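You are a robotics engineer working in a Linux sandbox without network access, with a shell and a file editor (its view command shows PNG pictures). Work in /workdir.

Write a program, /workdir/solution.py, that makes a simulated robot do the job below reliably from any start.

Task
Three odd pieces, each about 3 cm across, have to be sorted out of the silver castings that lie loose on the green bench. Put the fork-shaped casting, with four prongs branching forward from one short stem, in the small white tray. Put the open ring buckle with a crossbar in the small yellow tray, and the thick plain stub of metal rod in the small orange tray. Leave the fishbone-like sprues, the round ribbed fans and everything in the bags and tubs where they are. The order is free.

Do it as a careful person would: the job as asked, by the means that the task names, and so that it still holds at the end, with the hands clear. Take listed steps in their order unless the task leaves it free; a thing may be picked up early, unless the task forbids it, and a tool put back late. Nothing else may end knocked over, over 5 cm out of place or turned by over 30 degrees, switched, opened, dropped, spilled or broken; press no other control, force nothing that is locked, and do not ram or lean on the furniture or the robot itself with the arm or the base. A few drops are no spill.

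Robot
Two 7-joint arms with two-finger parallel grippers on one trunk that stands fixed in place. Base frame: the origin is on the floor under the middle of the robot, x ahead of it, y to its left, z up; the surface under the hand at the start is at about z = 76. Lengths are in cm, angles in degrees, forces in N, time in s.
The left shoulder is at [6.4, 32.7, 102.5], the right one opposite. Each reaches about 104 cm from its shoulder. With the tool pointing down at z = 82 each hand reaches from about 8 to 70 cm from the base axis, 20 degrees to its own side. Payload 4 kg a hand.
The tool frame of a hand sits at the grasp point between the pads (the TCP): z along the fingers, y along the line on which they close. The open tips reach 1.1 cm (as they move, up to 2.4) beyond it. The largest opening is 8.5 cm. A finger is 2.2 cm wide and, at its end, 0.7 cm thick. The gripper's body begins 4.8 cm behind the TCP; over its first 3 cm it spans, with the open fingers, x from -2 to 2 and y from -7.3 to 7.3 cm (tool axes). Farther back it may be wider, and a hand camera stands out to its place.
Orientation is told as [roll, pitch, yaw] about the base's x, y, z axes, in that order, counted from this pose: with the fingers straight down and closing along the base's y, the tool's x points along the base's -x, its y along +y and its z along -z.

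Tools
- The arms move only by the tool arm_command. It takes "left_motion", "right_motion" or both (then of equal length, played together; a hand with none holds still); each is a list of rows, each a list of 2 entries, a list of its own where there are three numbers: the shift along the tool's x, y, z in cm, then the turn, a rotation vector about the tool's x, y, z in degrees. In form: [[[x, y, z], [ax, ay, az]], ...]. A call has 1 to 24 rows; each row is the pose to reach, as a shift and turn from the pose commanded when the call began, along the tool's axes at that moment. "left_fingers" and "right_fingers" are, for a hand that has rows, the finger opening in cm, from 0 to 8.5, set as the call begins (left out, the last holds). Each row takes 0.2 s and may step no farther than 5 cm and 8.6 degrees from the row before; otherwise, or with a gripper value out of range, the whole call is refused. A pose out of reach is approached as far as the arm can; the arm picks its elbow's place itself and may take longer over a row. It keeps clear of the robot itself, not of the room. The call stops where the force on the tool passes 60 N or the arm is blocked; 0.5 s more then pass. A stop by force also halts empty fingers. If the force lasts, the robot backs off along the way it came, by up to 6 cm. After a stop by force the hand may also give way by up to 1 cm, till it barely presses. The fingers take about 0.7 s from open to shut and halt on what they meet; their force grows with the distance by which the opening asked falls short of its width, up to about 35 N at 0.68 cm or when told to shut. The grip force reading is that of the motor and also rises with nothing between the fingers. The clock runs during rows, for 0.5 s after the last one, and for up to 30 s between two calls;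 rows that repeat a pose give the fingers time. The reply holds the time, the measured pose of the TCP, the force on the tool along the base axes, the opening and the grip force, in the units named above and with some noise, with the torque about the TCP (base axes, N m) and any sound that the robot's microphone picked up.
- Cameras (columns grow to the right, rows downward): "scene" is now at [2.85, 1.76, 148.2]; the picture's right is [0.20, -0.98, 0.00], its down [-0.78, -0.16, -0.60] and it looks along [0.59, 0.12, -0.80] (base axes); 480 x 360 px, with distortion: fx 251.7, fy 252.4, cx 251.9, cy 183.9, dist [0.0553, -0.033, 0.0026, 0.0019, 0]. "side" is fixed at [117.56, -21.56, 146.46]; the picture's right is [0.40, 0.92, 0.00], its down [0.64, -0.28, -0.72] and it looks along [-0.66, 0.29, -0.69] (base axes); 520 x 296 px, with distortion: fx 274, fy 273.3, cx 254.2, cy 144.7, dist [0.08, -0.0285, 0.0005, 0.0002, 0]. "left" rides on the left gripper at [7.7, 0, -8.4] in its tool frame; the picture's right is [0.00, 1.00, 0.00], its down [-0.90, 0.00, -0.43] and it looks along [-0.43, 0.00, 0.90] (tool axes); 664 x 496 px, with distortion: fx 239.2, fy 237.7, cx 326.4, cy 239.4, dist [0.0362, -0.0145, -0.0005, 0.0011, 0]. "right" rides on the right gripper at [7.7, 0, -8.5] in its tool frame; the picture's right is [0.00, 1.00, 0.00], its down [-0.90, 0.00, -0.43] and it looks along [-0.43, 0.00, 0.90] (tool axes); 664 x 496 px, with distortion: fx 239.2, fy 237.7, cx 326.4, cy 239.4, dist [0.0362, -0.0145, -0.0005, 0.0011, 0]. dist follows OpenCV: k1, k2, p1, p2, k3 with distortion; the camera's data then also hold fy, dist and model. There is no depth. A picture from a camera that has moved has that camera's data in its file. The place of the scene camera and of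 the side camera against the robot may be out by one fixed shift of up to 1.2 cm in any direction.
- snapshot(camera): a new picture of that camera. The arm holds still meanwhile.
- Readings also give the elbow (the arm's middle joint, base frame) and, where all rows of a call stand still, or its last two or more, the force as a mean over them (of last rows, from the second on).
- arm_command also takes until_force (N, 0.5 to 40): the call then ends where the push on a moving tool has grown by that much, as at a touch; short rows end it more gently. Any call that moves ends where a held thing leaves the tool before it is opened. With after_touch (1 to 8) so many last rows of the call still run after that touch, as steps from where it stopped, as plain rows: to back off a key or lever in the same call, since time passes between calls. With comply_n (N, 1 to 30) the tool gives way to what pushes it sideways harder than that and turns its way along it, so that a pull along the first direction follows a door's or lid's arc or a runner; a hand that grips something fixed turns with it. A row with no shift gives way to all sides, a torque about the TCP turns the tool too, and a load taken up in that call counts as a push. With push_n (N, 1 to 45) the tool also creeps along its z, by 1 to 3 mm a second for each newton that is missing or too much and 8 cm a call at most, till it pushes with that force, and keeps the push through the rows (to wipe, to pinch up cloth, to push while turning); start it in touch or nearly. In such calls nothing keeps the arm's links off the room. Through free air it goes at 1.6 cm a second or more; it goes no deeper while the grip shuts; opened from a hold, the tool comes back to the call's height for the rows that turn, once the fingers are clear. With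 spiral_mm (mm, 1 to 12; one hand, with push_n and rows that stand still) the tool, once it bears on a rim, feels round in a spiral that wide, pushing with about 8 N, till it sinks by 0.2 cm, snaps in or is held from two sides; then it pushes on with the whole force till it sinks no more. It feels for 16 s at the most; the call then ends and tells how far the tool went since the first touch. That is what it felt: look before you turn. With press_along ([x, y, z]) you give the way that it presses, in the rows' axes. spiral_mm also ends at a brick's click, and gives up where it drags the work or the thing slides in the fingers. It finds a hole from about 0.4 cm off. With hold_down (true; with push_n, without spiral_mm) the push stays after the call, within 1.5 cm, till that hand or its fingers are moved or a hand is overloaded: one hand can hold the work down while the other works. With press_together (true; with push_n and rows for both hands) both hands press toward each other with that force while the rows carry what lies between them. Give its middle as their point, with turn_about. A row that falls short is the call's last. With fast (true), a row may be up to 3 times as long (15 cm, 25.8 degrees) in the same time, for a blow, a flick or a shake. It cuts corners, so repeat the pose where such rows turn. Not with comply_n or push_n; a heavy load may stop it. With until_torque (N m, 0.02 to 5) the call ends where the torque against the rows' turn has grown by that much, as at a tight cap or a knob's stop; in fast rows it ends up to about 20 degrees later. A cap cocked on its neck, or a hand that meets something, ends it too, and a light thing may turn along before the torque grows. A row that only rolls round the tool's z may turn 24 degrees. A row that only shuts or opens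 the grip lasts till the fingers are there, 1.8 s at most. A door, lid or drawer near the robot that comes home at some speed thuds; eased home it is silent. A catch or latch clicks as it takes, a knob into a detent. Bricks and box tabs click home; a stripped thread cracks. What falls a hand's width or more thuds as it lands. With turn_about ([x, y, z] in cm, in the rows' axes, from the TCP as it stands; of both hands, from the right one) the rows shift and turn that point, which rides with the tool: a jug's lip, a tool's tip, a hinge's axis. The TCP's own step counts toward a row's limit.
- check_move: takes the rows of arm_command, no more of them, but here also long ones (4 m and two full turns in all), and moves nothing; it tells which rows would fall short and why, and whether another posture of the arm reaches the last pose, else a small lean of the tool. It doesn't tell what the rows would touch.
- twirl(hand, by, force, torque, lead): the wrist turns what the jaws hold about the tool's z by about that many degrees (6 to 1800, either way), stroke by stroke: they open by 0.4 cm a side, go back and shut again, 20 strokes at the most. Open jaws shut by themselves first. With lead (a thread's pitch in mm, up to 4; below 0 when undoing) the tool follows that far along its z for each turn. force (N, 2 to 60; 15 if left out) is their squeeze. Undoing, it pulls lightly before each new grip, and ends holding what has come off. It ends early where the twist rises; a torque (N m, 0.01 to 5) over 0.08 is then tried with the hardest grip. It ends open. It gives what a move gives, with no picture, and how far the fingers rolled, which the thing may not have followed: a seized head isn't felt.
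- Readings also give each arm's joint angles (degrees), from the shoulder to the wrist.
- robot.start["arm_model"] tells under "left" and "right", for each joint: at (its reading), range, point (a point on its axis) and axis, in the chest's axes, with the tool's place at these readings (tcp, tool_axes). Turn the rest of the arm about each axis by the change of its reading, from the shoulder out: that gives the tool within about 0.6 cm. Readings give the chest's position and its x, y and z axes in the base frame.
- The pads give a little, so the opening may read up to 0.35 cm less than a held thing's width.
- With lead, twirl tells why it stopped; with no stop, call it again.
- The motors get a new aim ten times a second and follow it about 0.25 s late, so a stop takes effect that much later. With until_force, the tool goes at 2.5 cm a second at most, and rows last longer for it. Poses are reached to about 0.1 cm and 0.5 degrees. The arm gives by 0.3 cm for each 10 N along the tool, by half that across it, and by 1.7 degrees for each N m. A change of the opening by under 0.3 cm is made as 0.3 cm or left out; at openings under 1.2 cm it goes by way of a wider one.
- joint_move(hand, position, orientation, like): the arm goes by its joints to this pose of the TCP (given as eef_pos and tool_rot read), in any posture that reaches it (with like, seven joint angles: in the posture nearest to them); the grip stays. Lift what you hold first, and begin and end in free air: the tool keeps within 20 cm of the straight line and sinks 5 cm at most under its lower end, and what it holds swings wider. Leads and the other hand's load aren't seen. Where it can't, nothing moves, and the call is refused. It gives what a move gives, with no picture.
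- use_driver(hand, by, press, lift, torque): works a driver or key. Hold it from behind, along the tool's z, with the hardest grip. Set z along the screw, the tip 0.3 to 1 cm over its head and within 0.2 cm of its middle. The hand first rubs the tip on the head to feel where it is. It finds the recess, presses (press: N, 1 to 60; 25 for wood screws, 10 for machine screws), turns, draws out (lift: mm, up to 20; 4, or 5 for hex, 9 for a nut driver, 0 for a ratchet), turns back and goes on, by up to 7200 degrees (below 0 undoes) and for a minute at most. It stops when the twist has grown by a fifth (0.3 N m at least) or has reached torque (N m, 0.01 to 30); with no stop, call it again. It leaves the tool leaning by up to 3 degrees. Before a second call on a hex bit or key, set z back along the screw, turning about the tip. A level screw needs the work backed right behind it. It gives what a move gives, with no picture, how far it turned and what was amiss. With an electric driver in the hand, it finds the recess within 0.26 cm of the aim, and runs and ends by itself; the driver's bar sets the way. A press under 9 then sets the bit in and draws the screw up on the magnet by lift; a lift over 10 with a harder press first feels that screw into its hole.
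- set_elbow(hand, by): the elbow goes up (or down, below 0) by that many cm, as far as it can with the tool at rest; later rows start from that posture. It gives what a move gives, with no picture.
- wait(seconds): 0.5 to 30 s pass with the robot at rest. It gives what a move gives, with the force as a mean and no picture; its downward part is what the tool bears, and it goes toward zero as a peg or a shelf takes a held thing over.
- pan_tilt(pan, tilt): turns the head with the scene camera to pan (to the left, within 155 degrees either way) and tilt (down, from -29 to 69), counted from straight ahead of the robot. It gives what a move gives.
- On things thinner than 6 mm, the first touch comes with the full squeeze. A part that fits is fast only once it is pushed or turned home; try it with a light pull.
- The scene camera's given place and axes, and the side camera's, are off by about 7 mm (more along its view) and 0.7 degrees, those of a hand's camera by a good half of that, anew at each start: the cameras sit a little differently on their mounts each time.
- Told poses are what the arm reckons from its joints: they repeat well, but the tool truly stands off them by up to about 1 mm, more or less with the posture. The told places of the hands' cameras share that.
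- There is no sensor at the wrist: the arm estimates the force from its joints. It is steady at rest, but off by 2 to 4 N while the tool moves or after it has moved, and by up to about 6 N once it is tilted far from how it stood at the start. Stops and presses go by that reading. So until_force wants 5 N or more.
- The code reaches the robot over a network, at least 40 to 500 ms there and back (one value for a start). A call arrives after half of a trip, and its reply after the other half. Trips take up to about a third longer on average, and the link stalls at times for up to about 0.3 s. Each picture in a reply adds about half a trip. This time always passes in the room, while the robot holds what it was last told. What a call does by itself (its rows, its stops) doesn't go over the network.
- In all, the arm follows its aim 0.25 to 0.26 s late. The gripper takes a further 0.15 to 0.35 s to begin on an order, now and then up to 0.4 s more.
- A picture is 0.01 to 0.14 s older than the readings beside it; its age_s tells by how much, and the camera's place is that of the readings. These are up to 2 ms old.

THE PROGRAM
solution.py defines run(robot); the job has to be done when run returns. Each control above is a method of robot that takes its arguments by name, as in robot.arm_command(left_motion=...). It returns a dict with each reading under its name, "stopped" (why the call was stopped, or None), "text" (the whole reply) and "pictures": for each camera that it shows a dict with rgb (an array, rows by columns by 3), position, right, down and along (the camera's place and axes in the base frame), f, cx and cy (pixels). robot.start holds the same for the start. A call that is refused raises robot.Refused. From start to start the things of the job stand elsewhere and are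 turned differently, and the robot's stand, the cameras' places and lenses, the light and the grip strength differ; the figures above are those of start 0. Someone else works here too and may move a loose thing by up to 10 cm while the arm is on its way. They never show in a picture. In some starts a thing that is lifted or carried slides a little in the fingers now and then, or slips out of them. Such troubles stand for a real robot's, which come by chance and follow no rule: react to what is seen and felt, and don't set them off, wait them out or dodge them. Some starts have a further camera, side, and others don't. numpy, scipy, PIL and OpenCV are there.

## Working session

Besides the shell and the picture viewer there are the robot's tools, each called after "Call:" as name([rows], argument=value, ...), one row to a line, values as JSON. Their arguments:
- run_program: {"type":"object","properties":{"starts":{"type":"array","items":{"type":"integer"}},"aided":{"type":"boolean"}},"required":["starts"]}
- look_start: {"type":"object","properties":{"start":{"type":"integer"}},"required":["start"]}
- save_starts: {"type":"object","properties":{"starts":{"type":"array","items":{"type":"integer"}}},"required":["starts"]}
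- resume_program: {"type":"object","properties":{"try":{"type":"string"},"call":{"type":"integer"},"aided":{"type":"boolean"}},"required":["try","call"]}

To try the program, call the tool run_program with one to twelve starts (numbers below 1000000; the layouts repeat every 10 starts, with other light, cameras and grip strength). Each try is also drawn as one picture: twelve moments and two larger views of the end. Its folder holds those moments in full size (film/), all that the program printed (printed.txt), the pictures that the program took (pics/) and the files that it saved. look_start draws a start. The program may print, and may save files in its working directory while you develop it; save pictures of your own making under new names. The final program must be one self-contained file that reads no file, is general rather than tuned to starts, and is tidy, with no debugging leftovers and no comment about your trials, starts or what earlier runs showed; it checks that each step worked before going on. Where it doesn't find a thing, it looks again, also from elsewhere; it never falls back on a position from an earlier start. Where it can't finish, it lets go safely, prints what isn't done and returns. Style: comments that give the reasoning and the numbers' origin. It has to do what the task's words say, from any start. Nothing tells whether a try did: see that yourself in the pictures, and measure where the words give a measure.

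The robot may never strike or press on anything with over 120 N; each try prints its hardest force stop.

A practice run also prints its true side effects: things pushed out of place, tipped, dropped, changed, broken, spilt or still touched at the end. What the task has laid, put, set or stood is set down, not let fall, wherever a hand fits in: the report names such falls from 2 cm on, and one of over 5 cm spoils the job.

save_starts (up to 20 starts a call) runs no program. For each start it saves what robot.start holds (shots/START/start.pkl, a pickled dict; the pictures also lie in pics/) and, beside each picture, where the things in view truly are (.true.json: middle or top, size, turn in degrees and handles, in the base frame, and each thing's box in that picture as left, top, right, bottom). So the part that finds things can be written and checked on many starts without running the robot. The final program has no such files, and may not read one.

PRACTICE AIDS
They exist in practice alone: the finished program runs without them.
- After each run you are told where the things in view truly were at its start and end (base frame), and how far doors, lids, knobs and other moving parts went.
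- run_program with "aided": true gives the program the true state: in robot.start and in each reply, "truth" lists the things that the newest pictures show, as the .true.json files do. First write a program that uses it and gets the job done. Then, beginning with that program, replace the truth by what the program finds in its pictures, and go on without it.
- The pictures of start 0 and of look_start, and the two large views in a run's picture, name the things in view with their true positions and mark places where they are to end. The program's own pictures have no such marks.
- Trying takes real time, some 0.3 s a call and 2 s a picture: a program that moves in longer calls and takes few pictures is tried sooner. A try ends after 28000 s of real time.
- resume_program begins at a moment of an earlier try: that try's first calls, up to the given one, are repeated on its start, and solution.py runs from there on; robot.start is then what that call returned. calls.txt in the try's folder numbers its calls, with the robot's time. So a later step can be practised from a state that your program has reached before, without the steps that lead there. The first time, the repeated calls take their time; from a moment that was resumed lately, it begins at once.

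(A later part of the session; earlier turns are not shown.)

Call:
run_program(starts=[0,3], aided=true)

```text
start 0: the program ran to its end; ended at 112 s after 78 calls; force stops 0; side effects: none; picture: runs/004_start0/film.png
truly, at the start (base frame, cm): four-prong sprue middle [72.4, 15.4, 76.2], turned 174.0 degrees; sorting tray middle [47.0, 22.7, 77.6], turned 114.0 degrees; runner stub middle [75.5, 13.5, 76.3], turned -87.0 degrees; sorting tray middle [84.0, -8.0, 77.6], turned 0.0 degrees; ring buckle middle [74.3, 3.2, 76.2], turned -93.0 degrees; sorting tray middle [84.4, 6.9, 77.6], turned -174.0 degrees; long stud sprue middle [51.7, -11.2, 77.7], turned -162.0 degrees; short hoop sprue middle [48.1, -7.4, 76.8], turned -175.0 degrees; bud sprue middle [45.1, -7.3, 76.5], turned 31.0 degrees; hoop sprue middle [53.3, -12.6, 77.7], turned -30.0 degrees; hoop sprue middle [50.7, -14.1, 77.1], turned -97.0 degrees; short hoop sprue middle [48.7, -13.1, 76.6], turned 12.0 degrees; short hoop sprue middle [50.8, -16.5, 77.4], turned -51.0 degrees; short hoop sprue middle [46.7, -4.0, 77.0], turned 46.0 degrees; short hoop sprue middle [48.8, -10.5, 76.2], turned -13.0 degrees; hoop sprue middle [47.7, -6.3, 76.4], turned -66.0 degrees
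truly, at the end (base frame, cm): four-prong sprue middle [72.5, 15.2, 76.2], turned 170.0 degrees; sorting tray middle [47.0, 22.7, 77.6], turned 114.0 degrees; runner stub middle [82.9, -8.4, 76.6], turned -29.0 degrees; sorting tray middle [84.0, -8.0, 77.6], turned 0.0 degrees; ring buckle middle [83.7, 6.6, 76.4], turned -110.0 degrees; sorting tray middle [84.4, 6.9, 77.6], turned -174.0 degrees; short hoop sprue middle [48.4, 7.5, 77.2], turned 62.0 degrees; hoop sprue middle [51.6, 7.9, 77.1], turned -58.0 degrees; short hoop sprue middle [50.5, 8.4, 76.2], turned -18.0 degrees; hoop sprue middle [48.8, 7.0, 76.6], turned -22.0 degrees; hoop sprue middle [47.7, 6.3, 76.7], turned -49.0 degrees; short hoop sprue middle [53.1, 8.7, 76.4], turned -169.0 degrees; bud sprue middle [51.0, 6.4, 76.4], turned -162.0 degrees; fine-ribbed fan pendant middle [50.9, 4.7, 77.4], turned -151.0 degrees; large fan pendant middle [55.9, 38.1, 78.0], turned 80.0 degrees; drop charm middle [54.0, 7.3, 76.2], turned 17.0 degrees
as asked; the commanded pose now lies on the row's line, as far along as the tool got []
tip height 0.07773812641480049
back[72.92 15.34 78.58 -5.8  -0.2 ] left 93.2 [72.93 15.35 78.53 -5.8  -0.1 ] F [-2.3, 0.7, 0.9] w 2.88 0.2 [15.5, 68.2, 2.9, 37.8, -2.7, 74.3, -7.9] None []
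close[72.93 15.35 78.53 -5.8  -0.1 ] left 94.8 [73.   15.35 78.71 -6.3   0.1 ] F [1.2, 1.5, 3.2] w 0.0 25.1 [15.2, 67.8, 2.5, 38.2, -2.9, 73.8, -7.1] None []
lift[73.   15.35 83.01 -6.3   0.1 ] left 96.0 [72.91 15.34 80.41 -6.3   0.  ] F [0.2, 1.4, -1.4] w 0.0 28.4 [15.5, 66.9, 2.8, 37.1, -2.6, 76.1, -7.5] stopped in row 3 (left hand): the held thing left the tool; the commanded pose is now the measured one []
[{'name': 'four-prong sprue', 'centre': [72.5, 15.2, 76.2], 'size': [2.6, 1.9, 0.4], 'yaw': 170.0, 'tilt': 0, 'foot_top_z': [76.0, 76.4]}]
via[64.   11.   82.84  0.    0.  ] left 98.2 [63.96 11.   82.86 -0.1   0.2 ] F [-1.5, 1.4, 1.0] w 0.0 27.9 [22.4, 53.1, 3.8, 63.2, -3.3, 63.6, -18.5] None []
via[51.   13.   82.84  0.    0.  ] left 100.2 [50.97 13.01 82.91 -0.1   0.2 ] F [-0.4, -0.4, -1.1] w 0.0 27.8 [26.0, 38.5, 3.3, 94.8, -2.8, 46.6, -21.4] None []
carry[ 48.07  22.43  82.84 -14.1    0.  ] left 101.8 [ 48.07  22.35  82.84 -13.8   -0.2 ] F [-0.4, 1.0, 0.8] w 0.0 27.9 [13.2, 33.3, -1.1, 106.1, 0.8, 40.8, -0.9] None []
[{'name': 'four-prong sprue', 'centre': [72.5, 15.2, 76.2], 'size': [2.6, 1.9, 0.4], 'yaw': 170.0, 'tilt': 0, 'foot_top_z': [76.0, 76.4]}]
go[ 48.07  22.43  79.64 -14.1    0.  ] left 103.5 [ 48.07  22.49  79.67 -14.2   -0.4 ] F [-0.1, 1.4, -0.6] w 0.0 28.1 [13.2, 36.9, -1.0, 107.4, 1.1, 36.1, -0.6] None []
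floor[ 48.07  22.43  78.44 -14.1    0.  ] left 106.7 [ 48.13  22.4   78.62 -14.2    0.  ] F [0.0, 2.5, 4.1] w 0.0 25.2 [13.6, 38.0, -0.8, 108.1, 1.3, 33.9, -1.0] None []
tip height 0.18257026186813619
open[ 48.13  22.4   78.72 -14.2    0.  ] left 108.2 [ 48.15  22.42  78.66 -14.2    0.3 ] F [2.3, 1.0, 2.3] w 1.0 0.2 [12.9, 37.8, -1.2, 108.4, 1.0, 33.5, -0.5] None []
rise[ 48.15  22.42  83.66 -14.2    0.3 ] left 109.8 [ 48.1   22.46  83.59 -14.2    0.2 ] F [0.3, -0.2, -0.1] w 1.0 0.0 [13.3, 32.3, -1.1, 106.2, 1.3, 41.4, -1.0] None []
go[43.1  22.46 96.59  0.   25.  ] left 111.7 [43.15 22.42 96.59  0.3  24.9 ] F [-2.4, -0.1, -0.4] w 8.52 0.0 [29.9, 2.5, 6.9, 126.7, 18.9, 29.0, -38.1] None []
[{'name': 'four-prong sprue', 'centre': [72.5, 15.2, 76.2], 'size': [2.6, 1.9, 0.4], 'yaw': 170.0, 'tilt': 0, 'foot_top_z': [76.0, 76.4]}]
real 1228 in calls 1228 calls 79

start 3: the program ran to its end; ended at 132 s after 78 calls; force stops 0; side effects: none; picture: runs/004_start3/film.png
truly, at the start (base frame, cm): four-prong sprue middle [72.5, 9.2, 76.2], turned -79.0 degrees; sorting tray middle [42.3, 17.8, 77.6], turned 11.0 degrees; runner stub middle [70.6, 0.2, 76.3], turned -18.0 degrees; sorting tray middle [79.0, -13.0, 77.6], turned 0.0 degrees; ring buckle middle [69.6, -4.3, 76.2], turned -170.0 degrees; sorting tray middle [81.0, 1.0, 77.6], turned -90.0 degrees; long stud sprue middle [46.7, -16.2, 77.7], turned -162.0 degrees; short hoop sprue middle [45.8, -21.5, 77.4], turned -51.0 degrees; hoop sprue middle [48.3, -17.6, 77.7], turned -30.0 degrees; hoop sprue middle [45.7, -19.1, 77.1], turned -97.0 degrees; short hoop sprue middle [43.7, -18.1, 76.6], turned 12.0 degrees; hoop sprue middle [47.6, -21.3, 76.7], turned -39.0 degrees; long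 stud sprue middle [45.7, -19.2, 76.5], turned 111.0 degrees; short hoop sprue middle [43.1, -12.4, 76.8], turned -175.0 degrees; hoop sprue middle [44.5, -23.4, 76.5], turned -126.0 degrees; short hoop sprue middle [43.8, -15.5, 76.2], turned -13.0 degrees
truly, at the end (base frame, cm): four-prong sprue middle [63.3, -1.8, 76.5], turned -154.0 degrees; sorting tray middle [42.3, 17.8, 77.6], turned 11.0 degrees; runner stub middle [66.3, 8.4, 76.3], turned -34.0 degrees; sorting tray middle [79.0, -13.0, 77.6], turned 0.0 degrees; ring buckle middle [73.4, -2.6, 76.2], turned -165.0 degrees; sorting tray middle [81.0, 1.0, 77.6], turned -90.0 degrees; short hoop sprue middle [43.4, 2.5, 77.2], turned 62.0 degrees; hoop sprue middle [46.6, 2.9, 77.1], turned -58.0 degrees; short hoop sprue middle [45.5, 3.4, 76.2], turned -18.0 degrees; hoop sprue middle [43.8, 2.0, 76.6], turned -22.0 degrees; hoop sprue middle [42.7, 1.3, 76.7], turned -49.0 degrees; short hoop sprue middle [48.1, 3.7, 76.4], turned -169.0 degrees; bud sprue middle [46.0, 1.4, 76.4], turned -162.0 degrees; stud sprue middle [41.4, -41.5, 76.9], turned 62.0 degrees; fine-ribbed fan pendant middle [45.9, -0.3, 77.4], turned -151.0 degrees; stud sprue middle [40.1, -38.7, 76.9], turned -114.0 degrees
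ng as the tool got []
tip height -0.0610966906441206
back[ 72.43   9.74  78.46 -79.     1.  ] left 108.2 [ 72.44   9.77  78.46 -78.9    1.  ] F [1.1, -1.0, 1.1] w 2.88 0.0 [33.9, 77.9, 70.2, 36.0, -67.8, 88.1, 78.5] None []
close[ 72.44   9.77  78.46 -78.9    1.  ] left 110.1 [ 72.45   9.74  78.57 -79.     1.1 ] F [1.1, -0.5, 1.5] w 1.76 29.5 [33.3, 78.0, 70.0, 34.7, -67.9, 88.8, 78.0] None []
lift[ 72.45   9.74  82.87 -79.     1.1 ] left 112.4 [ 72.39   9.76  82.84 -78.9    1.1 ] F [-0.6, -1.2, -1.7] w 1.76 30.1 [32.1, 74.8, 69.6, 31.6, -66.0, 92.6, 76.2] None []
[{'name': 'four-prong sprue', 'centre': [72.5, 9.3, 80.4], 'size': [2.6, 1.9, 0.4], 'yaw': -80.0, 'tilt': 0, 'foot_top_z': [80.2, 80.6]}]
via[59.    6.   82.84  0.    0.  ] left 115.1 [ 63.25   7.24  82.69 -24.9    0.8 ] F [2.5, -1.0, 1.0] w 0.0 24.0 [51.4, 70.9, 76.9, 63.4, -67.2, 86.5, 34.3] stopped in row 8 (left hand): the held thing left the tool; the commanded pose is now the measured one []
via[46.    8.   82.84  0.    0.  ] left 117.7 [45.98  7.99 82.84 -0.3   0.4 ] F [-0.1, -3.4, -1.1] w 0.0 24.3 [74.7, 65.6, 85.0, 101.0, -66.9, 80.7, 23.6] None []
carry[ 43.31  17.38  82.84 -22.72   0.  ] left 119.5 [ 43.29  17.41  82.87 -22.3   -0.2 ] F [1.0, -1.9, 0.3] w 0.0 24.2 [69.4, 59.0, 83.6, 113.6, -63.1, 73.4, 60.6] None []
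[{'name': 'four-prong sprue', 'centre': [63.3, -1.8, 76.5], 'size': [2.6, 1.9, 0.4], 'yaw': -154.0, 'tilt': 16, 'foot_top_z': [75.9, 77.2]}]
go[ 43.31  17.38  79.64 -22.72   0.  ] left 121.6 [ 43.34  17.42  79.58 -22.7   -0.4 ] F [1.0, -1.9, 0.8] w 0.0 24.2 [68.8, 62.3, 80.4, 114.9, -67.1, 70.5, 62.4] None []
floor[ 43.31  17.38  78.44 -22.72   0.  ] left 124.8 [ 43.27  17.3   78.63 -22.8   -0.  ] F [0.7, -1.5, 3.4] w 0.0 19.7 [68.2, 62.8, 79.0, 115.6, -68.8, 69.4, 63.6] None []
tip height 0.1925702618681271
open[ 43.27  17.3   78.73 -22.8   -0.  ] left 126.4 [ 43.26  17.29  78.68 -22.8    0.4 ] F [1.0, -1.8, 1.9] w 0.99 0.1 [68.1, 62.5, 78.9, 116.0, -69.1, 69.2, 64.1] None []
rise[ 43.26  17.29  83.68 -22.8    0.4 ] left 128.2 [ 43.32  17.33  83.61 -22.7    0.1 ] F [1.2, -0.3, 0.2] w 0.99 0.1 [70.4, 58.4, 84.5, 113.4, -62.1, 73.3, 60.1] None []
go[38.32 17.33 96.61  0.   25.  ] left 131.6 [38.29 17.41 96.56  0.   25.1 ] F [0.4, -0.3, 1.0] w 8.48 0.0 [117.3, 29.9, 109.5, 130.6, -38.5, 39.5, 14.3] None []
[{'name': 'four-prong sprue', 'centre': [63.3, -1.8, 76.5], 'size': [2.6, 1.9, 0.4], 'yaw': -154.0, 'tilt': 16, 'foot_top_z': [75.9, 77.2]}]
real 819 in calls 819 calls 79
```

```bash
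cd /workdir; ls runs; cut -c1-330 runs/*4_start0/printed.txt
```

```text
002_start0
003_start0
003_start8
004_start0
004_start3
jm left 7.5 [ 3.7990e+01  4.2010e+01  1.0597e+02 -9.0200e+01 -1.0000e-01] F [0.5, 0.6, 1.1] w 8.52 0.1 [-18.5, 3.6, -2.7, 100.3, 0.2, 75.8, 105.9] None []
jm right 12.4 [ 55.    -2.   100.02  90.     0.2 ] F [-0.1, -1.1, 0.1] w 8.52 0.0 [33.4, 39.4, 2.8, 57.9, -2.0, 82.7, 59.0] None []
go[44.  2. 97.  0. 25.] right 15.9 [44.    1.97 96.95 -0.2  25.  ] F [-1.9, -0.1, -0.2] w 8.52 0.0 [83.4, 25.8, 41.5, 99.9, 2.1, 42.7, -49.0] None []
go[ 66. -12.  97.   0.  25.] right 18.2 [ 66.05 -11.98  97.     0.2   24.8 ] F [-2.4, -0.8, -0.2] w 8.52 0.1 [40.8, 34.4, 28.1, 81.8, -9.9, 43.8, -14.3] None []
go[ 40. -42. 104.   0.  10.] right 21.3 [ 39.91 -42.01 103.97   0.2   10.5 ] F [-0.6, 1.2, -0.5] w 8.52 0.0 [19.8, -1.2, 37.5, 109.9, -2.9, 61.2, 19.2] None []
go[ 52.   5. 102. -90.   0.] left 24.0 [ 51.95   4.97 101.97 -89.9   -0.3 ] F [-0.3, 1.0, -1.0] w 8.52 0.0 [21.6, 34.4, -18.9, 65.4, 10.8, 82.0, 51.0] None []
go[42. 20. 99.  0. 25.] left 27.5 [42.04 20.01 98.99 -0.1  25.1 ] F [-2.6, 1.1, -0.6] w 8.52 0.2 [21.3, 0.4, -7.4, 123.5, 19.8, 35.2, -42.7] None []
go[ 74.  38. 100.   0.  25.] left 30.4 [74.01 38.14 99.94 -0.2  24.8 ] F [-0.7, 0.7, -2.5] w 8.52 0.0 [-5.3, 36.4, 0.4, 69.0, -3.6, 50.0, 7.5] None []
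go[68. 10. 97.  0. 25.] left 32.9 [68.16  9.95 96.83  0.2  25.2 ] F [-0.8, 1.5, -2.6] w 8.52 0.0 [30.7, 36.4, 9.6, 75.3, 6.7, 45.9, -28.1] None []
{'name': 'runner stub', 'centre': [75.5, 13.5, 76.3], 'size': [3.0, 0.9, 0.7], 'yaw': -87.0, 'tilt': 0, 'foot_top_z': [76.0, 76.7]}
go[ 75.32  16.87  95.3  -87.    11.  ] left 36.3 [ 75.29  16.8   95.24 -87.2   11.3 ] F [0.9, 0.9, -1.4] w 1.92 0.0 [7.9, 71.0, -18.6, 2.4, 6.9, 104.1, 75.4] None []
go[ 75.44  14.59  83.52 -87.    11.  ] left 37.8 [ 75.49  14.72  83.63 -86.6   10.7 ] F [-1.2, 1.2, 2.6] w 1.92 0.0 [6.3, 69.6, -18.9, 28.1, 7.4, 80.5, 72.9] None []
go[ 75.49  13.75  79.2  -87.    11.  ] left 39.4 [ 75.4   13.69  79.08 -87.1   11.2 ] F [-1.9, 1.8, 0.6] w 1.92 0.1 [6.5, 72.0, -19.0, 31.4, 7.4, 74.7, 73.2] None []
touch[ 75.5   13.54  78.12 -87.    11.  ] left 42.7 [ 75.52  13.63  78.56 -87.1   11.2 ] F [-4.1, 2.9, 4.8] w 1.92 0.2 [6.6, 72.5, -18.9, 31.1, 7.4, 74.4, 73.3] None []
tip height -0.042537183608160944
back[ 75.52  13.63  78.68 -87.1   11.2 ] left 43.5 [ 75.52  13.63  78.56 -87.1   11.2 ] F [-3.6, 2.8, 3.9] w 1.92 0.1 [6.6, 72.6, -18.9, 31.1, 7.4, 74.4, 73.3] None []
close[ 75.52  13.63  78.56 -87.1   11.2 ] left 45.1 [ 75.54  13.61  78.56 -87.1   10.8 ] F [-3.9, 2.2, 4.3] w 0.88 34.6 [6.9, 72.6, -18.7, 30.8, 7.7, 74.7, 73.1] None []
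lift[ 75.54  13.61  82.86 -87.1   10.8 ] left 47.0 [ 75.53  13.55  82.63 -87.1   10.8 ] F [-0.8, 1.0, -0.5] w 0.88 34.9 [7.3, 70.7, -18.7, 27.6, 7.4, 79.8, 72.7] None []
[{'name': 'runner stub', 'centre': [75.6, 13.5, 80.4], 'size': [3.0, 0.9, 0.7], 'yaw': -87.0, 'tilt': 0, 'foot_top_z': [80.0, 80.8]}]
carry[ 82.22  -7.85  83.07 -28.19  31.  ] left 50.3 [ 82.25  -7.78  83.05 -28.2   31.2 ] F [-3.2, 0.7, -1.9] w 0.88 34.9 [27.4, 70.9, -2.5, 31.5, 2.7, 46.4, -0.6] None []
[{'name': 'runner stub', 'centre': [83.0, -8.3, 80.9], 'size': [3.0, 0.9, 0.7], 'yaw': -28.0, 'tilt': 21, 'foot_top_z': [80.0, 81.8]}]
go[ 82.22  -7.85  79.87 -28.19  31.  ] left 52.0 [ 82.21  -7.84  79.87 -28.2   31.2 ] F [-2.8, 2.3, -2.4] w 0.88 35.0 [27.4, 72.9, -2.4, 32.9, 2.7, 43.1, -0.7] None []
floor[ 82.22  -7.85  78.67 -28.19  31.  ] left 55.5 [ 82.22  -7.9   79.23 -28.    30.8 ] F [-3.6, 1.9, -0.6] w 0.88 35.0 [27.9, 73.7, -1.8, 31.9, 3.0, 43.5, -1.6] stopped in row 13 (left hand): the force on the tool changed by as much as was asked; the commanded pose now lies on the row's line, as far along as the tool got []
tip height 0.5644716703056645
open[ 82.22  -7.9   79.33 -28.    30.8 ] left 56.9 [ 82.2   -7.91  79.31 -28.1   30.7 ] F [-2.8, 2.0, -1.8] w 1.88 0.1 [27.3, 73.7, -2.6, 31.9, 2.5, 43.7, -0.6] None []
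rise[ 82.2   -7.91  84.31 -28.1   30.7 ] left 58.5 [ 82.22  -7.84  84.32 -28.    30.7 ] F [-2.3, -0.1, -2.3] w 1.88 0.0 [27.9, 70.8, -1.9, 29.2, 2.9, 49.3, -1.4] None []
go[77.22 -7.84 97.32  0.   25.  ] left 60.7 [77.87 -7.79 95.46 -4.4  26.1 ] F [-1.9, 0.6, -2.8] w 8.52 0.1 [34.2, 72.5, 9.4, 2.2, 3.0, 82.4, -28.5] None []
[{'name': 'runner stub', 'centre': [82.9, -8.4, 76.6], 'size': [3.0, 0.9, 0.7], 'yaw': -29.0, 'tilt': 0, 'foot_top_z': [76.2, 76.9]}]
{'name': 'ring buckle', 'centre': [74.3, 3.2, 76.2], 'size': [2.4, 2.0, 0.4], 'yaw': -93.0, 'tilt': 0, 'foot_top_z': [76.0, 76.4]}
go[71.85  3.33 95.38 -3.    8.  ] left 62.5 [71.72  3.36 95.34 -2.9   7.7 ] F [-3.2, 1.9, 0.1] w 3.4 0.0 [26.1, 61.3, 4.5, 22.6, -1.3, 88.9, -21.4] None []
go[73.51  3.24 83.5  -3.    8.  ] left 63.8 [73.64  3.24 83.65 -2.9   8.2 ] F [0.1, 0.6, 0.4] w 3.4 0.1 [26.0, 66.8, 4.4, 31.9, -1.2, 73.7, -21.3] None []
go[74.12  3.21 79.14 -3.    8.  ] left 65.4 [74.1   3.22 78.94 -2.9   7.9 ] F [-0.7, 0.6, 0.1] w 3.4 0.0 [25.8, 70.5, 4.4, 32.1, -1.3, 70.1, -21.3] None []
touch[74.28  3.2  78.05 -3.    8.  ] left 68.6 [74.19  3.24 78.43 -2.9   7.9 ] F [-0.1, 1.3, 1.2] w 3.4 0.1 [25.7, 71.0, 4.4, 32.0, -1.3, 69.8, -21.3] stopped in row 12 (left hand): the force on the tool changed by as much as was asked; the commanded pose now lies on the row's line, as far along as the tool got []
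tip height -0.038210341005211035
back[74.19  3.24 78.55 -2.9   7.9 ] left 69.4 [74.19  3.23 78.52 -2.9   7.9 ] F [-0.3, 1.2, 0.6] w 3.4 0.2 [25.8, 70.9, 4.4, 32.0, -1.3, 69.8, -21.3] None []
close[74.19  3.23 78.52 -2.9   7.9 ] left 70.9 [74.21  3.23 78.56 -2.9   7.9 ] F [-0.4, 1.1, 0.5] w 2.32 34.9 [25.8, 70.9, 4.4, 31.9, -1.3, 69.9, -21.3] None []
lift[74.21  3.23 82.86 -2.9   7.9 ] left 72.8 [74.19  3.21 82.87 -2.9   7.9 ] F [0.2, 1.2, -1.4] w 2.32 35.4 [25.7, 68.9, 4.4, 28.5, -1.2, 75.3, -21.2] None []
[{'name': 'ring buckle', 'centre': [74.3, 3.2, 80.6], 'size': [2.4, 2.0, 0.4], 'yaw': -95.0, 'tilt': 3, 'foot_top_z': [80.3, 80.8]}]
carry[ 83.1    6.83  83.05 -18.75  20.  ] left 74.6 [ 83.13   6.79  83.01 -19.1   20.2 ] F [-1.3, 1.8, -1.6] w 2.32 34.3 [18.6, 70.6, 0.2, 27.4, -0.6, 61.8, 0.8] None []
[{'name': 'ring buckle', 'centre': [83.7, 6.6, 80.8], 'size': [2.4, 2.0, 0.4], 'yaw': -110.0, 'tilt': 13, 'foot_top_z': [80.3, 81.3]}]
go[ 83.1    6.83  79.85 -18.75  20.  ] left 76.2 [ 83.09   6.84  79.82 -18.6   20.  ] F [-1.7, 1.3, -1.5] w 2.32 34.8 [18.7, 72.1, 0.4, 29.7, -0.5, 58.1, 0.1] None []
floor[ 83.1    6.83  78.65 -18.75  20.  ] left 79.3 [ 83.15   6.84  78.88 -18.6   20.1 ] F [-3.3, 1.3, 1.0] w 2.32 35.1 [18.7, 72.7, 0.4, 30.2, -0.5, 57.0, 0.2] None []
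tip height 0.23406049406662532
open[ 83.15   6.84  78.98 -18.6   20.1 ] left 80.7 [ 83.09   6.85  78.76 -18.6   20.1 ] F [-2.8, 1.7, -0.6] w 3.36 0.2 [18.7, 72.7, 0.4, 30.5, -0.5, 56.7, 0.2] None []
rise[ 83.09   6.85  83.76 -18.6   20.1 ] left 82.1 [ 83.14   6.82  83.78 -18.8   19.8 ] F [-2.5, 2.8, -1.4] w 3.36 0.1 [18.9, 70.6, 0.7, 25.8, -0.3, 63.7, 0.0] None []
go[78.14  6.82 96.78  0.   25.  ] left 84.3 [78.09  6.9  96.84  0.3  25.1 ] F [-2.4, 1.2, -1.5] w 8.52 0.0 [26.7, 51.9, 9.0, 44.7, 2.3, 60.3, -23.5] None []
[{'name': 'ring buckle', 'centre': [83.7, 6.6, 76.4], 'size': [2.4, 2.0, 0.4], 'yaw': -110.0, 'tilt': 0, 'foot_top_z': [76.2, 76.6]}]
{'name': 'four-prong sprue', 'centre': [72.4, 15.4, 76.2], 'size': [2.6, 1.9, 0.4], 'yaw': 174.0, 'tilt': 0, 'foot_top_z': [76.0, 76.4]}
go[72.9  15.35 95.44 -6.    0.  ] left 86.1 [72.91 15.28 95.39 -5.9   0.1 ] F [-0.7, 1.9, -1.5] w 2.88 0.1 [15.0, 66.1, 3.3, 11.2, -3.1, 102.6, -8.4] None []
go[72.9  15.35 83.44 -6.    0.  ] left 87.6 [72.84 15.46 83.41 -6.3  -0.1 ] F [-1.0, 0.2, -0.6] w 2.88 0.1 [15.4, 65.3, 2.9, 35.0, -2.6, 79.8, -7.4] None []
go[72.9  15.35 79.04 -6.    0.  ] left 89.0 [72.89 15.36 79.02 -5.8  -0.2 ] F [-2.5, 1.4, -0.7] w 2.88 0.1 [15.5, 67.8, 2.9, 37.5, -2.7, 74.9, -7.9] None []
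touch[72.9  15.35 77.94 -6.    0.  ] left 92.4 [72.92 15.34 78.46 -5.8  -0.2 ] F [-2.4, 0.9, 1.8] w 2.88 0.7 [15.5, 68.3, 2.9, 37.7, -2.7, 74.3, -7.9] stopped in row 14 (left hand): the force on the tool changed by as much as was asked; the commanded pose now lies on the row's line, as far along as the tool got []
tip height 0.07773812641480049
back[72.92 15.34 78.58 -5.8  -0.2 ] left 93.2 [72.93 15.35 78.53 -5.8  -0.1 ] F [-2.3, 0.7, 0.9] w 2.88 0.2 [15.5, 68.2, 2.9, 37.8, -2.7, 74.3, -7.9] None []
close[72.93 15.35 78.53 -5.8  -0.1 ] left 94.8 [73.   15.35 78.71 -6.3   0.1 ] F [1.2, 1.5, 3.2] w 0.0 25.1 [15.2, 67.8, 2.5, 38.2, -2.9, 73.8, -7.1] None []
lift[73.   15.35 83.01 -6.3   0.1 ] left 96.0 [72.91 15.34 80.41 -6.3   0.  ] F [0.2, 1.4, -1.4] w 0.0 28.4 [15.5, 66.9, 2.8, 37.1, -2.6, 76.1, -7.5] stopped in row 3 (left hand): the held thing left the tool; the commanded pose is now the measured one []
[{'name': 'four-prong sprue', 'centre': [72.5, 15.2, 76.2], 'size': [2.6, 1.9, 0.4], 'yaw': 170.0, 'tilt': 0, 'foot_top_z': [76.0, 76.4]}]
via[64.   11.   82.84  0.    0.  ] left 98.2 [63.96 11.   82.86 -0.1   0.2 ] F [-1.5, 1.4, 1.0] w 0.0 27.9 [22.4, 53.1, 3.8, 63.2, -3.3, 63.6, -18.5] None []
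via[51.   13.   82.84  0.    0.  ] left 100.2 [50.97 13.01 82.91 -0.1   0.2 ] F [-0.4, -0.4, -1.1] w 0.0 27.8 [26.0, 38.5, 3.3, 94.8, -2.8, 46.6, -21.4] None []
carry[ 48.07  22.43  82.84 -14.1    0.  ] left 101.8 [ 48.07  22.35  82.84 -13.8   -0.2 ] F [-0.4, 1.0, 0.8] w 0.0 27.9 [13.2, 33.3, -1.1, 106.1, 0.8, 40.8, -0.9] None []
[{'name': 'four-prong sprue', 'centre': [72.5, 15.2, 76.2], 'size': [2.6, 1.9, 0.4], 'yaw': 170.0, 'tilt': 0, 'foot_top_z': [76.0, 76.4]}]
go[ 48.07  22.43  79.64 -14.1    0.  ] left 103.5 [ 48.07  22.49  79.67 -14.2   -0.4 ] F [-0.1, 1.4, -0.6] w 0.0 28.1 [13.2, 36.9, -1.0, 107.4, 1.1, 36.1, -0.6] None []
floor[ 48.07  22.43  78.44 -14.1    0.  ] left 106.7 [ 48.13  22.4   78.62 -14.2    0.  ] F [0.0, 2.5, 4.1] w 0.0 25.2 [13.6, 38.0, -0.8, 108.1, 1.3, 33.9, -1.0] None []
tip height 0.18257026186813619
open[ 48.13  22.4   78.72 -14.2    0.  ] left 108.2 [ 48.15  22.42  78.66 -14.2    0.3 ] F [2.3, 1.0, 2.3] w 1.0 0.2 [12.9, 37.8, -1.2, 108.4, 1.0, 33.5, -0.5] None []
rise[ 48.15  22.42  83.66 -14.2    0.3 ] left 109.8 [ 48.1   22.46  83.59 -14.2    0.2 ] F [0.3, -0.2, -0.1] w 1.0 0.0 [13.3, 32.3, -1.1, 106.2, 1.3, 41.4, -1.0] None []
go[43.1  22.46 96.59  0.   25.  ] left 111.7 [43.15 22.42 96.59  0.3  24.9 ] F [-2.4, -0.1, -0.4] w 8.52 0.0 [29.9, 2.5, 6.9, 126.7, 18.9, 29.0, -38.1] None []
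[{'name': 'four-prong sprue', 'centre': [72.5, 15.2, 76.2], 'size': [2.6, 1.9, 0.4], 'yaw': 170.0, 'tilt': 0, 'foot_top_z': [76.0, 76.4]}]
real 1228 in calls 1228 calls 79
```

```bash
cd /workdir; cut -c1-260 runs/004_start3/printed.txt | sed 's/; the commanded.*//' | sed -n 1,62p; python3 -c "
import pickle
for s in (0,3):
    L=pickle.load(open(f'runs/004_start{s}/log.pkl','rb'))
    t=0
    print([(l[0][:3],round(l[2].get('time_s',0)),round(l[3])) for l in L])
print(L[8][2].keys(), L[3][2].keys())
"
```

```text
jm left 3.5 [ 37.99  42.04 106.   -90.2    0.2 ] F [0.2, -2.2, -0.4] w 8.53 0.1 [-14.8, 3.7, 1.5, 100.1, -0.3, 76.3, 106.6] None []
jm right 8.6 [55.   -2.   99.93 89.8   0.  ] F [-1.2, -0.5, -0.2] w 8.53 0.0 [33.6, 39.6, 3.2, 57.7, -2.1, 82.8, 58.9] None []
go[44.  2. 97.  0. 25.] right 12.5 [44.03  1.95 97.08  0.   25.3 ] F [1.3, -0.1, 0.6] w 8.53 0.2 [83.5, 25.7, 41.4, 100.0, 2.6, 42.7, -49.3] None []
go[ 66. -12.  97.   0.  25.] right 15.2 [ 66.05 -11.86  96.88   0.3   24.7 ] F [1.2, 0.9, -0.2] w 8.53 0.2 [40.3, 34.3, 27.5, 81.9, -10.2, 43.6, -13.9] None []
go[ 40. -42. 104.   0.  10.] right 18.8 [ 3.9880e+01 -4.2040e+01  1.0396e+02 -1.0000e-01  1.0200e+01] F [-0.6, 0.9, -0.3] w 8.53 0.1 [19.4, -1.1, 37.1, 109.7, -2.9, 61.5, 18.9] None []
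go[ 52.   5. 102. -90.   0.] left 21.6 [ 52.17   5.04 101.89 -89.7   -0.4 ] F [1.7, -0.6, 0.1] w 8.53 0.1 [24.7, 33.9, -12.6, 65.4, 7.4, 81.5, 53.4] None []
go[42. 20. 99.  0. 25.] left 25.6 [41.96 20.01 98.88  0.1  25.1 ] F [0.4, -1.7, 0.5] w 8.53 0.0 [27.6, 0.3, -1.6, 123.8, 20.6, 35.3, -43.9] None []
go[ 74.  38. 100.   0.  25.] left 28.9 [74.13 37.95 99.99  0.1  24.9 ] F [1.2, -1.5, 0.2] w 8.53 0.0 [-3.0, 36.4, 4.4, 68.9, -7.0, 50.2, 9.3] None []
go[68. 10. 97.  0. 25.] left 31.7 [67.93 10.09 96.91  0.   25.  ] F [1.9, 0.2, 1.2] w 8.53 0.1 [32.6, 36.2, 13.1, 75.7, 3.5, 45.9, -25.6] None []
{'name': 'runner stub', 'centre': [70.6, 0.2, 76.3], 'size': [3.0, 0.9, 0.7], 'yaw': -18.0, 'tilt': 0, 'foot_top_z': [76.0, 76.7]}
go[ 69.43   0.58  95.48 -18.     4.  ] left 34.1 [ 69.4    0.57  95.5  -18.3    4.4 ] F [0.5, 0.0, 0.7] w 1.88 0.1 [27.6, 64.3, 3.3, 15.2, -2.7, 96.2, -8.3] None []
go[ 70.22   0.32  83.51 -18.     4.  ] left 35.8 [ 70.23   0.32  83.58 -17.8    3.9 ] F [0.3, 0.4, 1.2] w 1.88 0.0 [27.9, 67.4, 3.2, 30.2, -2.3, 78.6, -8.6] None []
go[ 70.51   0.23  79.12 -18.     4.  ] left 37.6 [ 70.47   0.29  79.15 -18.3    3.9 ] F [0.2, -1.7, 0.8] w 1.88 0.0 [27.8, 70.0, 3.0, 32.5, -2.3, 73.7, -8.1] None []
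touch[ 70.59   0.2   78.02 -18.     4.  ] left 41.5 [ 70.58   0.25  78.46 -17.8    3.8 ] F [-0.2, -0.4, 1.6] w 1.88 0.0 [27.8, 70.7, 3.1, 32.2, -2.3, 73.4, -8.5] stopped in row 15 (left hand): the force on the tool changed by as much as was asked; the commande
tip height -0.04822440291312091
back[ 70.58   0.25  78.58 -17.8    3.8 ] left 42.5 [ 70.57   0.22  78.55 -17.8    3.9 ] F [-0.3, -0.5, -0.2] w 1.88 0.1 [27.9, 70.6, 3.1, 32.3, -2.3, 73.3, -8.5] None []
close[ 70.57   0.22  78.55 -17.8    3.9 ] left 44.4 [ 70.57   0.22  78.55 -17.8    3.9 ] F [-0.3, -0.4, -0.3] w 0.0 23.7 [27.9, 70.6, 3.1, 32.3, -2.3, 73.3, -8.5] None []
lift[ 70.57   0.22  82.85 -17.8    3.9 ] left 46.7 [ 70.59   0.25  82.9  -17.8    4.3 ] F [2.2, -1.1, -1.1] w 0.0 24.0 [27.6, 67.9, 2.9, 30.4, -2.4, 77.5, -8.4] None []
[{'name': 'runner stub', 'centre': [66.3, 8.4, 76.3], 'size': [3.0, 0.9, 0.7], 'yaw': -34.0, 'tilt': 0, 'foot_top_z': [76.0, 76.7]}]
carry[ 77.39 -12.93  83.08 -32.76  27.  ] left 49.6 [ 77.33 -12.9   82.9  -32.7   26.3 ] F [-0.3, 1.6, 0.0] w 0.0 24.0 [32.8, 72.0, 0.8, 26.9, -0.9, 54.8, 0.2] None []
[{'name': 'runner stub', 'centre': [66.3, 8.4, 76.3], 'size': [3.0, 0.9, 0.7], 'yaw': -34.0, 'tilt': 0, 'foot_top_z': [76.0, 76.7]}]
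go[ 77.39 -12.93  79.88 -32.76  27.  ] left 51.6 [ 77.44 -12.96  79.96 -32.6   27.2 ] F [-0.4, 0.6, 2.3] w 0.0 24.1 [32.7, 72.9, 0.6, 30.7, -0.9, 49.2, 0.4] None []
floor[ 77.39 -12.93  78.68 -32.76  27.  ] left 55.8 [ 77.4  -12.9   78.81 -32.6   27.3 ] F [-0.5, 1.5, 4.9] w 0.0 19.7 [32.7, 73.5, 0.6, 31.4, -0.9, 47.8, 0.4] None []
tip height 0.12876028265951334
open[ 77.4  -12.9   78.91 -32.6   27.3 ] left 58.5 [ 77.36 -13.04  78.85 -33.    27.4 ] F [-0.8, -0.1, 4.4] w 0.71 0.0 [32.9, 73.4, 0.8, 31.6, -0.8, 47.7, 0.4] None []
rise[ 77.36 -13.04  83.85 -33.    27.4 ] left 60.9 [ 77.44 -12.94  83.72 -33.    27.3 ] F [1.4, 0.6, -0.1] w 1.04 0.1 [32.9, 70.7, 0.8, 28.7, -0.7, 53.3, 0.4] None []
go[ 72.44 -12.94  96.72   0.    25.  ] left 64.2 [ 72.35 -12.77  96.72  -0.1   25.3 ] F [1.3, 0.6, 0.4] w 8.48 0.1 [40.9, 71.2, 15.4, 2.3, 0.7, 86.8, -38.2] None []
[{'name': 'runner stub', 'centre': [66.3, 8.4, 76.3], 'size': [3.0, 0.9, 0.7], 'yaw': -34.0, 'tilt': 0, 'foot_top_z': [76.0, 76.7]}]
{'name': 'ring buckle', 'centre': [69.6, -4.3, 76.2], 'size': [2.4, 2.0, 0.4], 'yaw': -170.0, 'tilt': 0, 'foot_top_z': [76.0, 76.4]}
go[67.18 -4.73 95.4  10.    8.  ] left 67.8 [67.28 -4.89 95.51  9.9   7.6 ] F [-1.0, -1.7, 0.1] w 3.0 0.0 [41.0, 68.6, 76.9, 14.2, -67.1, 101.6, -35.3] None []
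go[68.82 -4.44 83.51 10.    8.  ] left 69.4 [68.81 -4.46 83.48 10.    7.7 ] F [-0.1, 0.2, 1.0] w 3.0 0.1 [47.2, 75.9, 76.3, 32.4, -67.8, 87.8, -25.6] None []
go[69.42 -4.33 79.16 10.    8.  ] left 71.3 [69.38 -4.34 79.15 10.5   8.2 ] F [-0.4, -1.3, 0.2] w 3.0 0.0 [47.5, 79.0, 74.8, 34.0, -67.8, 83.4, -25.4] None []
touch[69.58 -4.3  78.07 10.    8.  ] left 74.9 [69.61 -4.29 78.48 10.    8.2 ] F [-0.6, -0.4, 4.4] w 3.04 0.4 [47.2, 79.5, 74.4, 33.7, -67.8, 82.8, -25.1] None []
tip height -0.02427686318375777
back[69.61 -4.29 78.6  10.    8.2 ] left 75.9 [69.61 -4.29 78.48 10.    8.2 ] F [-0.5, -0.5, 3.4] w 3.04 0.3 [47.2, 79.5, 74.3, 33.6, -67.7, 82.8, -25.1] None []
close[69.61 -4.29 78.48 10.    8.2 ] left 78.3 [69.65 -4.29 78.53  9.5   8.3 ] F [-0.1, 0.1, 4.2] w 1.72 29.0 [47.1, 79.4, 74.3, 33.6, -67.7, 82.8, -24.7] None []
lift[69.65 -4.29 82.83  9.5   8.3 ] left 80.6 [69.67 -4.27 82.55  9.5   8.2 ] F [-0.5, -0.3, -1.0] w 1.72 29.5 [46.1, 76.9, 76.1, 30.4, -67.8, 87.0, -26.0] None []
[{'name': 'ring buckle', 'centre': [69.7, -4.3, 80.2], 'size': [2.4, 2.0, 0.4], 'yaw': -155.0, 'tilt': 1, 'foot_top_z': [80.0, 80.4]}]
carry[ 79.77   0.88  83.05 -23.53  18.  ] left 82.8 [ 76.39  -0.85  82.86 -12.5   14.6 ] F [0.3, -0.1, 0.2] w 0.0 24.1 [40.1, 76.4, 72.2, 30.6, -68.6, 78.4, 1.6] stopped in row 5 (left hand): the held thing left the tool
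[{'name': 'ring buckle', 'centre': [73.4, -2.6, 76.2], 'size': [2.4, 2.0, 0.4], 'yaw': -165.0, 'tilt': 0, 'foot_top_z': [76.0, 76.4]}]
go[ 79.77   0.88  79.85 -23.53  18.  ] left 85.8 [ 79.75   0.92  79.81 -23.6   18.  ] F [0.7, 0.6, 1.4] w 0.0 24.7 [36.3, 78.6, 68.6, 30.9, -70.8, 71.9, 16.7] None []
floor[ 79.77   0.88  78.65 -23.53  18.  ] left 89.0 [ 79.79   0.95  78.82 -23.6   18.  ] F [-0.3, 2.0, 4.8] w 0.0 20.2 [36.4, 79.2, 68.1, 31.4, -70.8, 70.9, 17.0] None []
tip height 0.1653056149877159
open[ 79.79   0.95  78.92 -23.6   18.  ] left 90.6 [ 79.78   0.9   78.85 -23.7   18.1 ] F [-0.1, 1.3, 4.2] w 0.99 0.6 [36.5, 79.1, 68.0, 31.5, -70.8, 70.9, 17.1] None []
rise[ 79.78   0.9   83.85 -23.7   18.1 ] left 92.9 [ 79.83   0.9   83.76 -23.5   17.8 ] F [2.0, -1.0, -0.1] w 0.99 0.0 [34.4, 76.0, 67.8, 26.4, -68.5, 75.8, 13.9] None []
go[74.83  0.9  96.76  0.   25.  ] left 95.2 [74.68  0.83 96.83  0.2  25.4 ] F [0.3, -1.1, 2.1] w 8.53 0.1 [51.9, 64.8, 80.6, 47.7, -63.7, 74.9, -4.2] None []
[{'name': 'ring buckle', 'centre': [73.4, -2.6, 76.2], 'size': [2.4, 2.0, 0.4], 'yaw': -165.0, 'tilt': 0, 'foot_top_z': [76.0, 76.4]}]
{'name': 'four-prong sprue', 'centre': [72.5, 9.2, 76.2], 'size': [2.6, 1.9, 0.4], 'yaw': -79.0, 'tilt': 0, 'foot_top_z': [76.0, 76.4]}
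go[ 72.35   9.99  95.45 -79.     1.  ] left 99.5 [ 72.27   9.7   95.44 -75.8    2.  ] F [3.4, -1.5, 0.8] w 2.88 0.0 [20.1, 69.8, 70.4, 2.0, -71.4, 108.2, 57.1] None []
go[ 72.39   9.79  83.46 -79.     1.  ] left 101.4 [ 72.39   9.84  83.46 -79.     1.1 ] F [-0.8, -0.2, 0.7] w 2.88 0.1 [32.3, 74.9, 72.2, 31.4, -68.3, 93.8, 76.5] None []
go[ 72.4    9.71  79.06 -79.     1.  ] left 103.3 [ 72.42   9.66  79.02 -79.     1.  ] F [1.4, -1.4, 1.0] w 2.88 0.2 [33.9, 77.6, 70.7, 35.5, -68.1, 88.8, 78.3] None []
touch[ 72.4    9.69  77.96 -79.     1.  ] left 107.2 [ 72.43   9.74  78.34 -79.     1.  ] F [0.8, -1.6, 1.6] w 2.84 0.2 [33.3, 78.1, 70.0, 34.8, -68.0, 88.8, 78.1] stopped in row 14 (left hand): the force on the tool changed by as much as was asked; the comman
tip height -0.0610966906441206
back[ 72.43   9.74  78.46 -79.     1.  ] left 108.2 [ 72.44   9.77  78.46 -78.9    1.  ] F [1.1, -1.0, 1.1] w 2.88 0.0 [33.9, 77.9, 70.2, 36.0, -67.8, 88.1, 78.5] None []
close[ 72.44   9.77  78.46 -78.9    1.  ] left 110.1 [ 72.45   9.74  78.57 -79.     1.1 ] F [1.1, -0.5, 1.5] w 1.76 29.5 [33.3, 78.0, 70.0, 34.7, -67.9, 88.8, 78.0] None []
lift[ 72.45   9.74  82.87 -79.     1.1 ] left 112.4 [ 72.39   9.76  82.84 -78.9    1.1 ] F [-0.6, -1.2, -1.7] w 1.76 30.1 [32.1, 74.8, 69.6, 31.6, -66.0, 92.6, 76.2] None []
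[{'name': 'four-prong sprue', 'centre': [72.5, 9.3, 80.4], 'size': [2.6, 1.9, 0.4], 'yaw': -80.0, 'tilt': 0, 'foot_top_z': [80.2, 80.6]}]
via[59.    6.   82.84  0.    0.  ] left 115.1 [ 63.25   7.24  82.69 -24.9    0.8 ] F [2.5, -1.0, 1.0] w 0.0 24.0 [51.4, 70.9, 76.9, 63.4, -67.2, 86.5, 34.3] stopped in row 8 (left hand): the held thing left the tool
via[46.    8.   82.84  0.    0.  ] left 117.7 [45.98  7.99 82.84 -0.3   0.4 ] F [-0.1, -3.4, -1.1] w 0.0 24.3 [74.7, 65.6, 85.0, 101.0, -66.9, 80.7, 23.6] None []
carry[ 43.31  17.38  82.84 -22.72   0.  ] left 119.5 [ 43.29  17.41  82.87 -22.3   -0.2 ] F [1.0, -1.9, 0.3] w 0.0 24.2 [69.4, 59.0, 83.6, 113.6, -63.1, 73.4, 60.6] None []
[{'name': 'four-prong sprue', 'centre': [63.3, -1.8, 76.5], 'size': [2.6, 1.9, 0.4], 'yaw': -154.0, 'tilt': 16, 'foot_top_z': [75.9, 77.2]}]
go[ 43.31  17.38  79.64 -22.72   0.  ] left 121.6 [ 43.34  17.42  79.58 -22.7   -0.4 ] F [1.0, -1.9, 0.8] w 0.0 24.2 [68.8, 62.3, 80.4, 114.9, -67.1, 70.5, 62.4] None []
[('sta', 0, 0), ('joi', 8, 10), ('joi', 12, 8), ('sna', 0, 2), ('arm', 16, 4), ('sna', 0, 2), ('arm', 18, 3), ('sna', 0, 2), ('arm', 21, 4), ('arm', 24, 3), ('sna', 0, 2), ('arm', 28, 4), ('sna', 0, 2), ('arm', 30, 3), ('sna', 0, 3), ('arm', 33, 3), ('sna', 0, 3), ('arm', 36, 5), ('arm', 38, 3), ('sna', 0, 2), ('arm', 39, 30), ('arm', 43, 49), ('arm', 44, 2), ('sna', 0, 2), ('arm', 45, 18), ('sna', 0, 3), ('arm', 47, 20), ('sna', 0, 3), ('arm', 50, 8), ('sna', 0, 3), ('arm', 52, 4), ('arm', 56, 8), ('arm', 57, 4), ('arm', 58, 3), ('sna', 0, 2), ('arm', 61, 4), ('sna', 0, 3), ('arm', 62, 3), ('arm', 64, 2), ('sna', 0, 2), ('arm', 65, 2), ('arm', 69, 4), ('arm', 69, 2), ('sna', 0, 2), ('arm', 71, 3), ('sna', 0, 2), ('arm', 73, 4), ('sna', 0, 2), ('arm', 75, 4), ('sna', 0, 4), ('arm', 76, 4),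 ('arm', 79, 8), ('arm', 81, 3), ('arm', 82, 3), ('sna', 0, 2), ('arm', 84, 3), ('sna', 0, 3), ('arm', 86, 3), ('arm', 88, 24), ('sna', 0, 9), ('arm', 89, 52), ('arm', 92, 162), ('arm', 93, 36), ('sna', 0, 7), ('arm', 95, 77), ('sna', 0, 9), ('arm', 96, 64), ('sna', 0, 10), ('arm', 98, 95), ('arm', 100, 49), ('arm', 102, 21), ('sna', 0, 6), ('arm', 104, 41), ('arm', 107, 124), ('arm', 108, 51), ('arm', 110, 56), ('sna', 0, 7), ('arm', 112, 22), ('sna', 0, 3)]
[('sta', 0, 0), ('joi', 4, 4), ('joi', 9, 6), ('sna', 0, 3), ('arm', 12, 4), ('sna', 0, 2), ('arm', 15, 2), ('sna', 0, 3), ('arm', 19, 4), ('arm', 22, 3), ('sna', 0, 3), ('arm', 26, 5), ('sna', 0, 2), ('arm', 29, 4), ('sna', 0, 3), ('arm', 32, 3), ('sna', 0, 2), ('arm', 34, 3), ('arm', 36, 3), ('sna', 0, 2), ('arm', 38, 2), ('arm', 42, 5), ('arm', 42, 2), ('sna', 0, 3), ('arm', 44, 2), ('sna', 0, 3), ('arm', 47, 3), ('sna', 0, 4), ('arm', 50, 4), ('sna', 0, 3), ('arm', 52, 3), ('arm', 56, 6), ('arm', 58, 5), ('arm', 61, 3), ('sna', 0, 4), ('arm', 64, 5), ('sna', 0, 3), ('arm', 68, 5), ('arm', 69, 3), ('sna', 0, 3), ('arm', 71, 2), ('arm', 75, 5), ('arm', 76, 2), ('sna', 0, 3), ('arm', 78, 4), ('sna', 0, 3), ('arm', 81, 5), ('sna', 0, 4), ('arm', 83, 5), ('sna', 0, 3), ('arm', 86, 5), ('arm', 89, 7), ('arm', 91, 3), ('arm', 93, 4), ('sna', 0, 4), ('arm', 95, 3), ('sna', 0, 3), ('arm', 100, 7), ('arm', 101, 4), ('sna', 0, 3), ('arm', 103, 18), ('arm', 107, 83), ('arm', 108, 13), ('sna', 0, 3), ('arm', 110, 17), ('sna', 0, 3), ('arm', 112, 25), ('sna', 0, 3), ('arm', 115, 24), ('arm', 118, 39), ('arm', 120, 15), ('sna', 0, 3), ('arm', 122, 30), ('arm', 125, 103), ('arm', 126, 57), ('arm', 128, 70), ('sna', 0, 15), ('arm', 132, 81), ('sna', 0, 3)]
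dict_keys(['stopped', 'text', 'time_s', 'left_eef_pos', 'left_tool_rot', 'left_force', 'left_wrist_torque', 'left_grip_width', 'left_grasp_force', 'left_joint angles', 'left_elbow', 'right_eef_pos', 'right_tool_rot', 'right_force', 'right_wrist_torque', 'right_grip_width', 'right_grasp_force', 'right_joint angles', 'right_elbow', "right joints allow a turn about the tool's z of", 'chest position', 'chest axes', 'head pan, tilt', 'truth', 'pictures']) dict_keys(['stopped', 'text', 'taken', 'truth', 'pictures'])
```

```bash
cd /workdir; python3 -c "
import pickle,cv2,numpy as np
rows=[]
for st,sel in ((0,[7,8,9,10,11,12,13]),(0,[21,22,23,24,25,26,27]),(3,[7,8,9,10,11,12,13]),(3,[21,22,23,24,25,26,27])):
    L=[l for l in pickle.load(open(f'runs/004_start{st}/log.pkl','rb')) if l[0]=='snapshot']
    row=[]
    for k in sel[:6]:
        im=list(L[k][2]['pictures'].values())[0]['rgb'][190:350,246:406,::-1]
        im=cv2.resize(im,None,fx=2,fy=2,interpolation=cv2.INTER_CUBIC); cv2.putText(im,f'{st}:{k}',(5,20),0,.7,(0,255,255),2); row.append(im)
    rows.append(np.hstack(row))
cv2.imwrite('view/a.png',np.vstack(rows))
"
```

```text
(no output)
```

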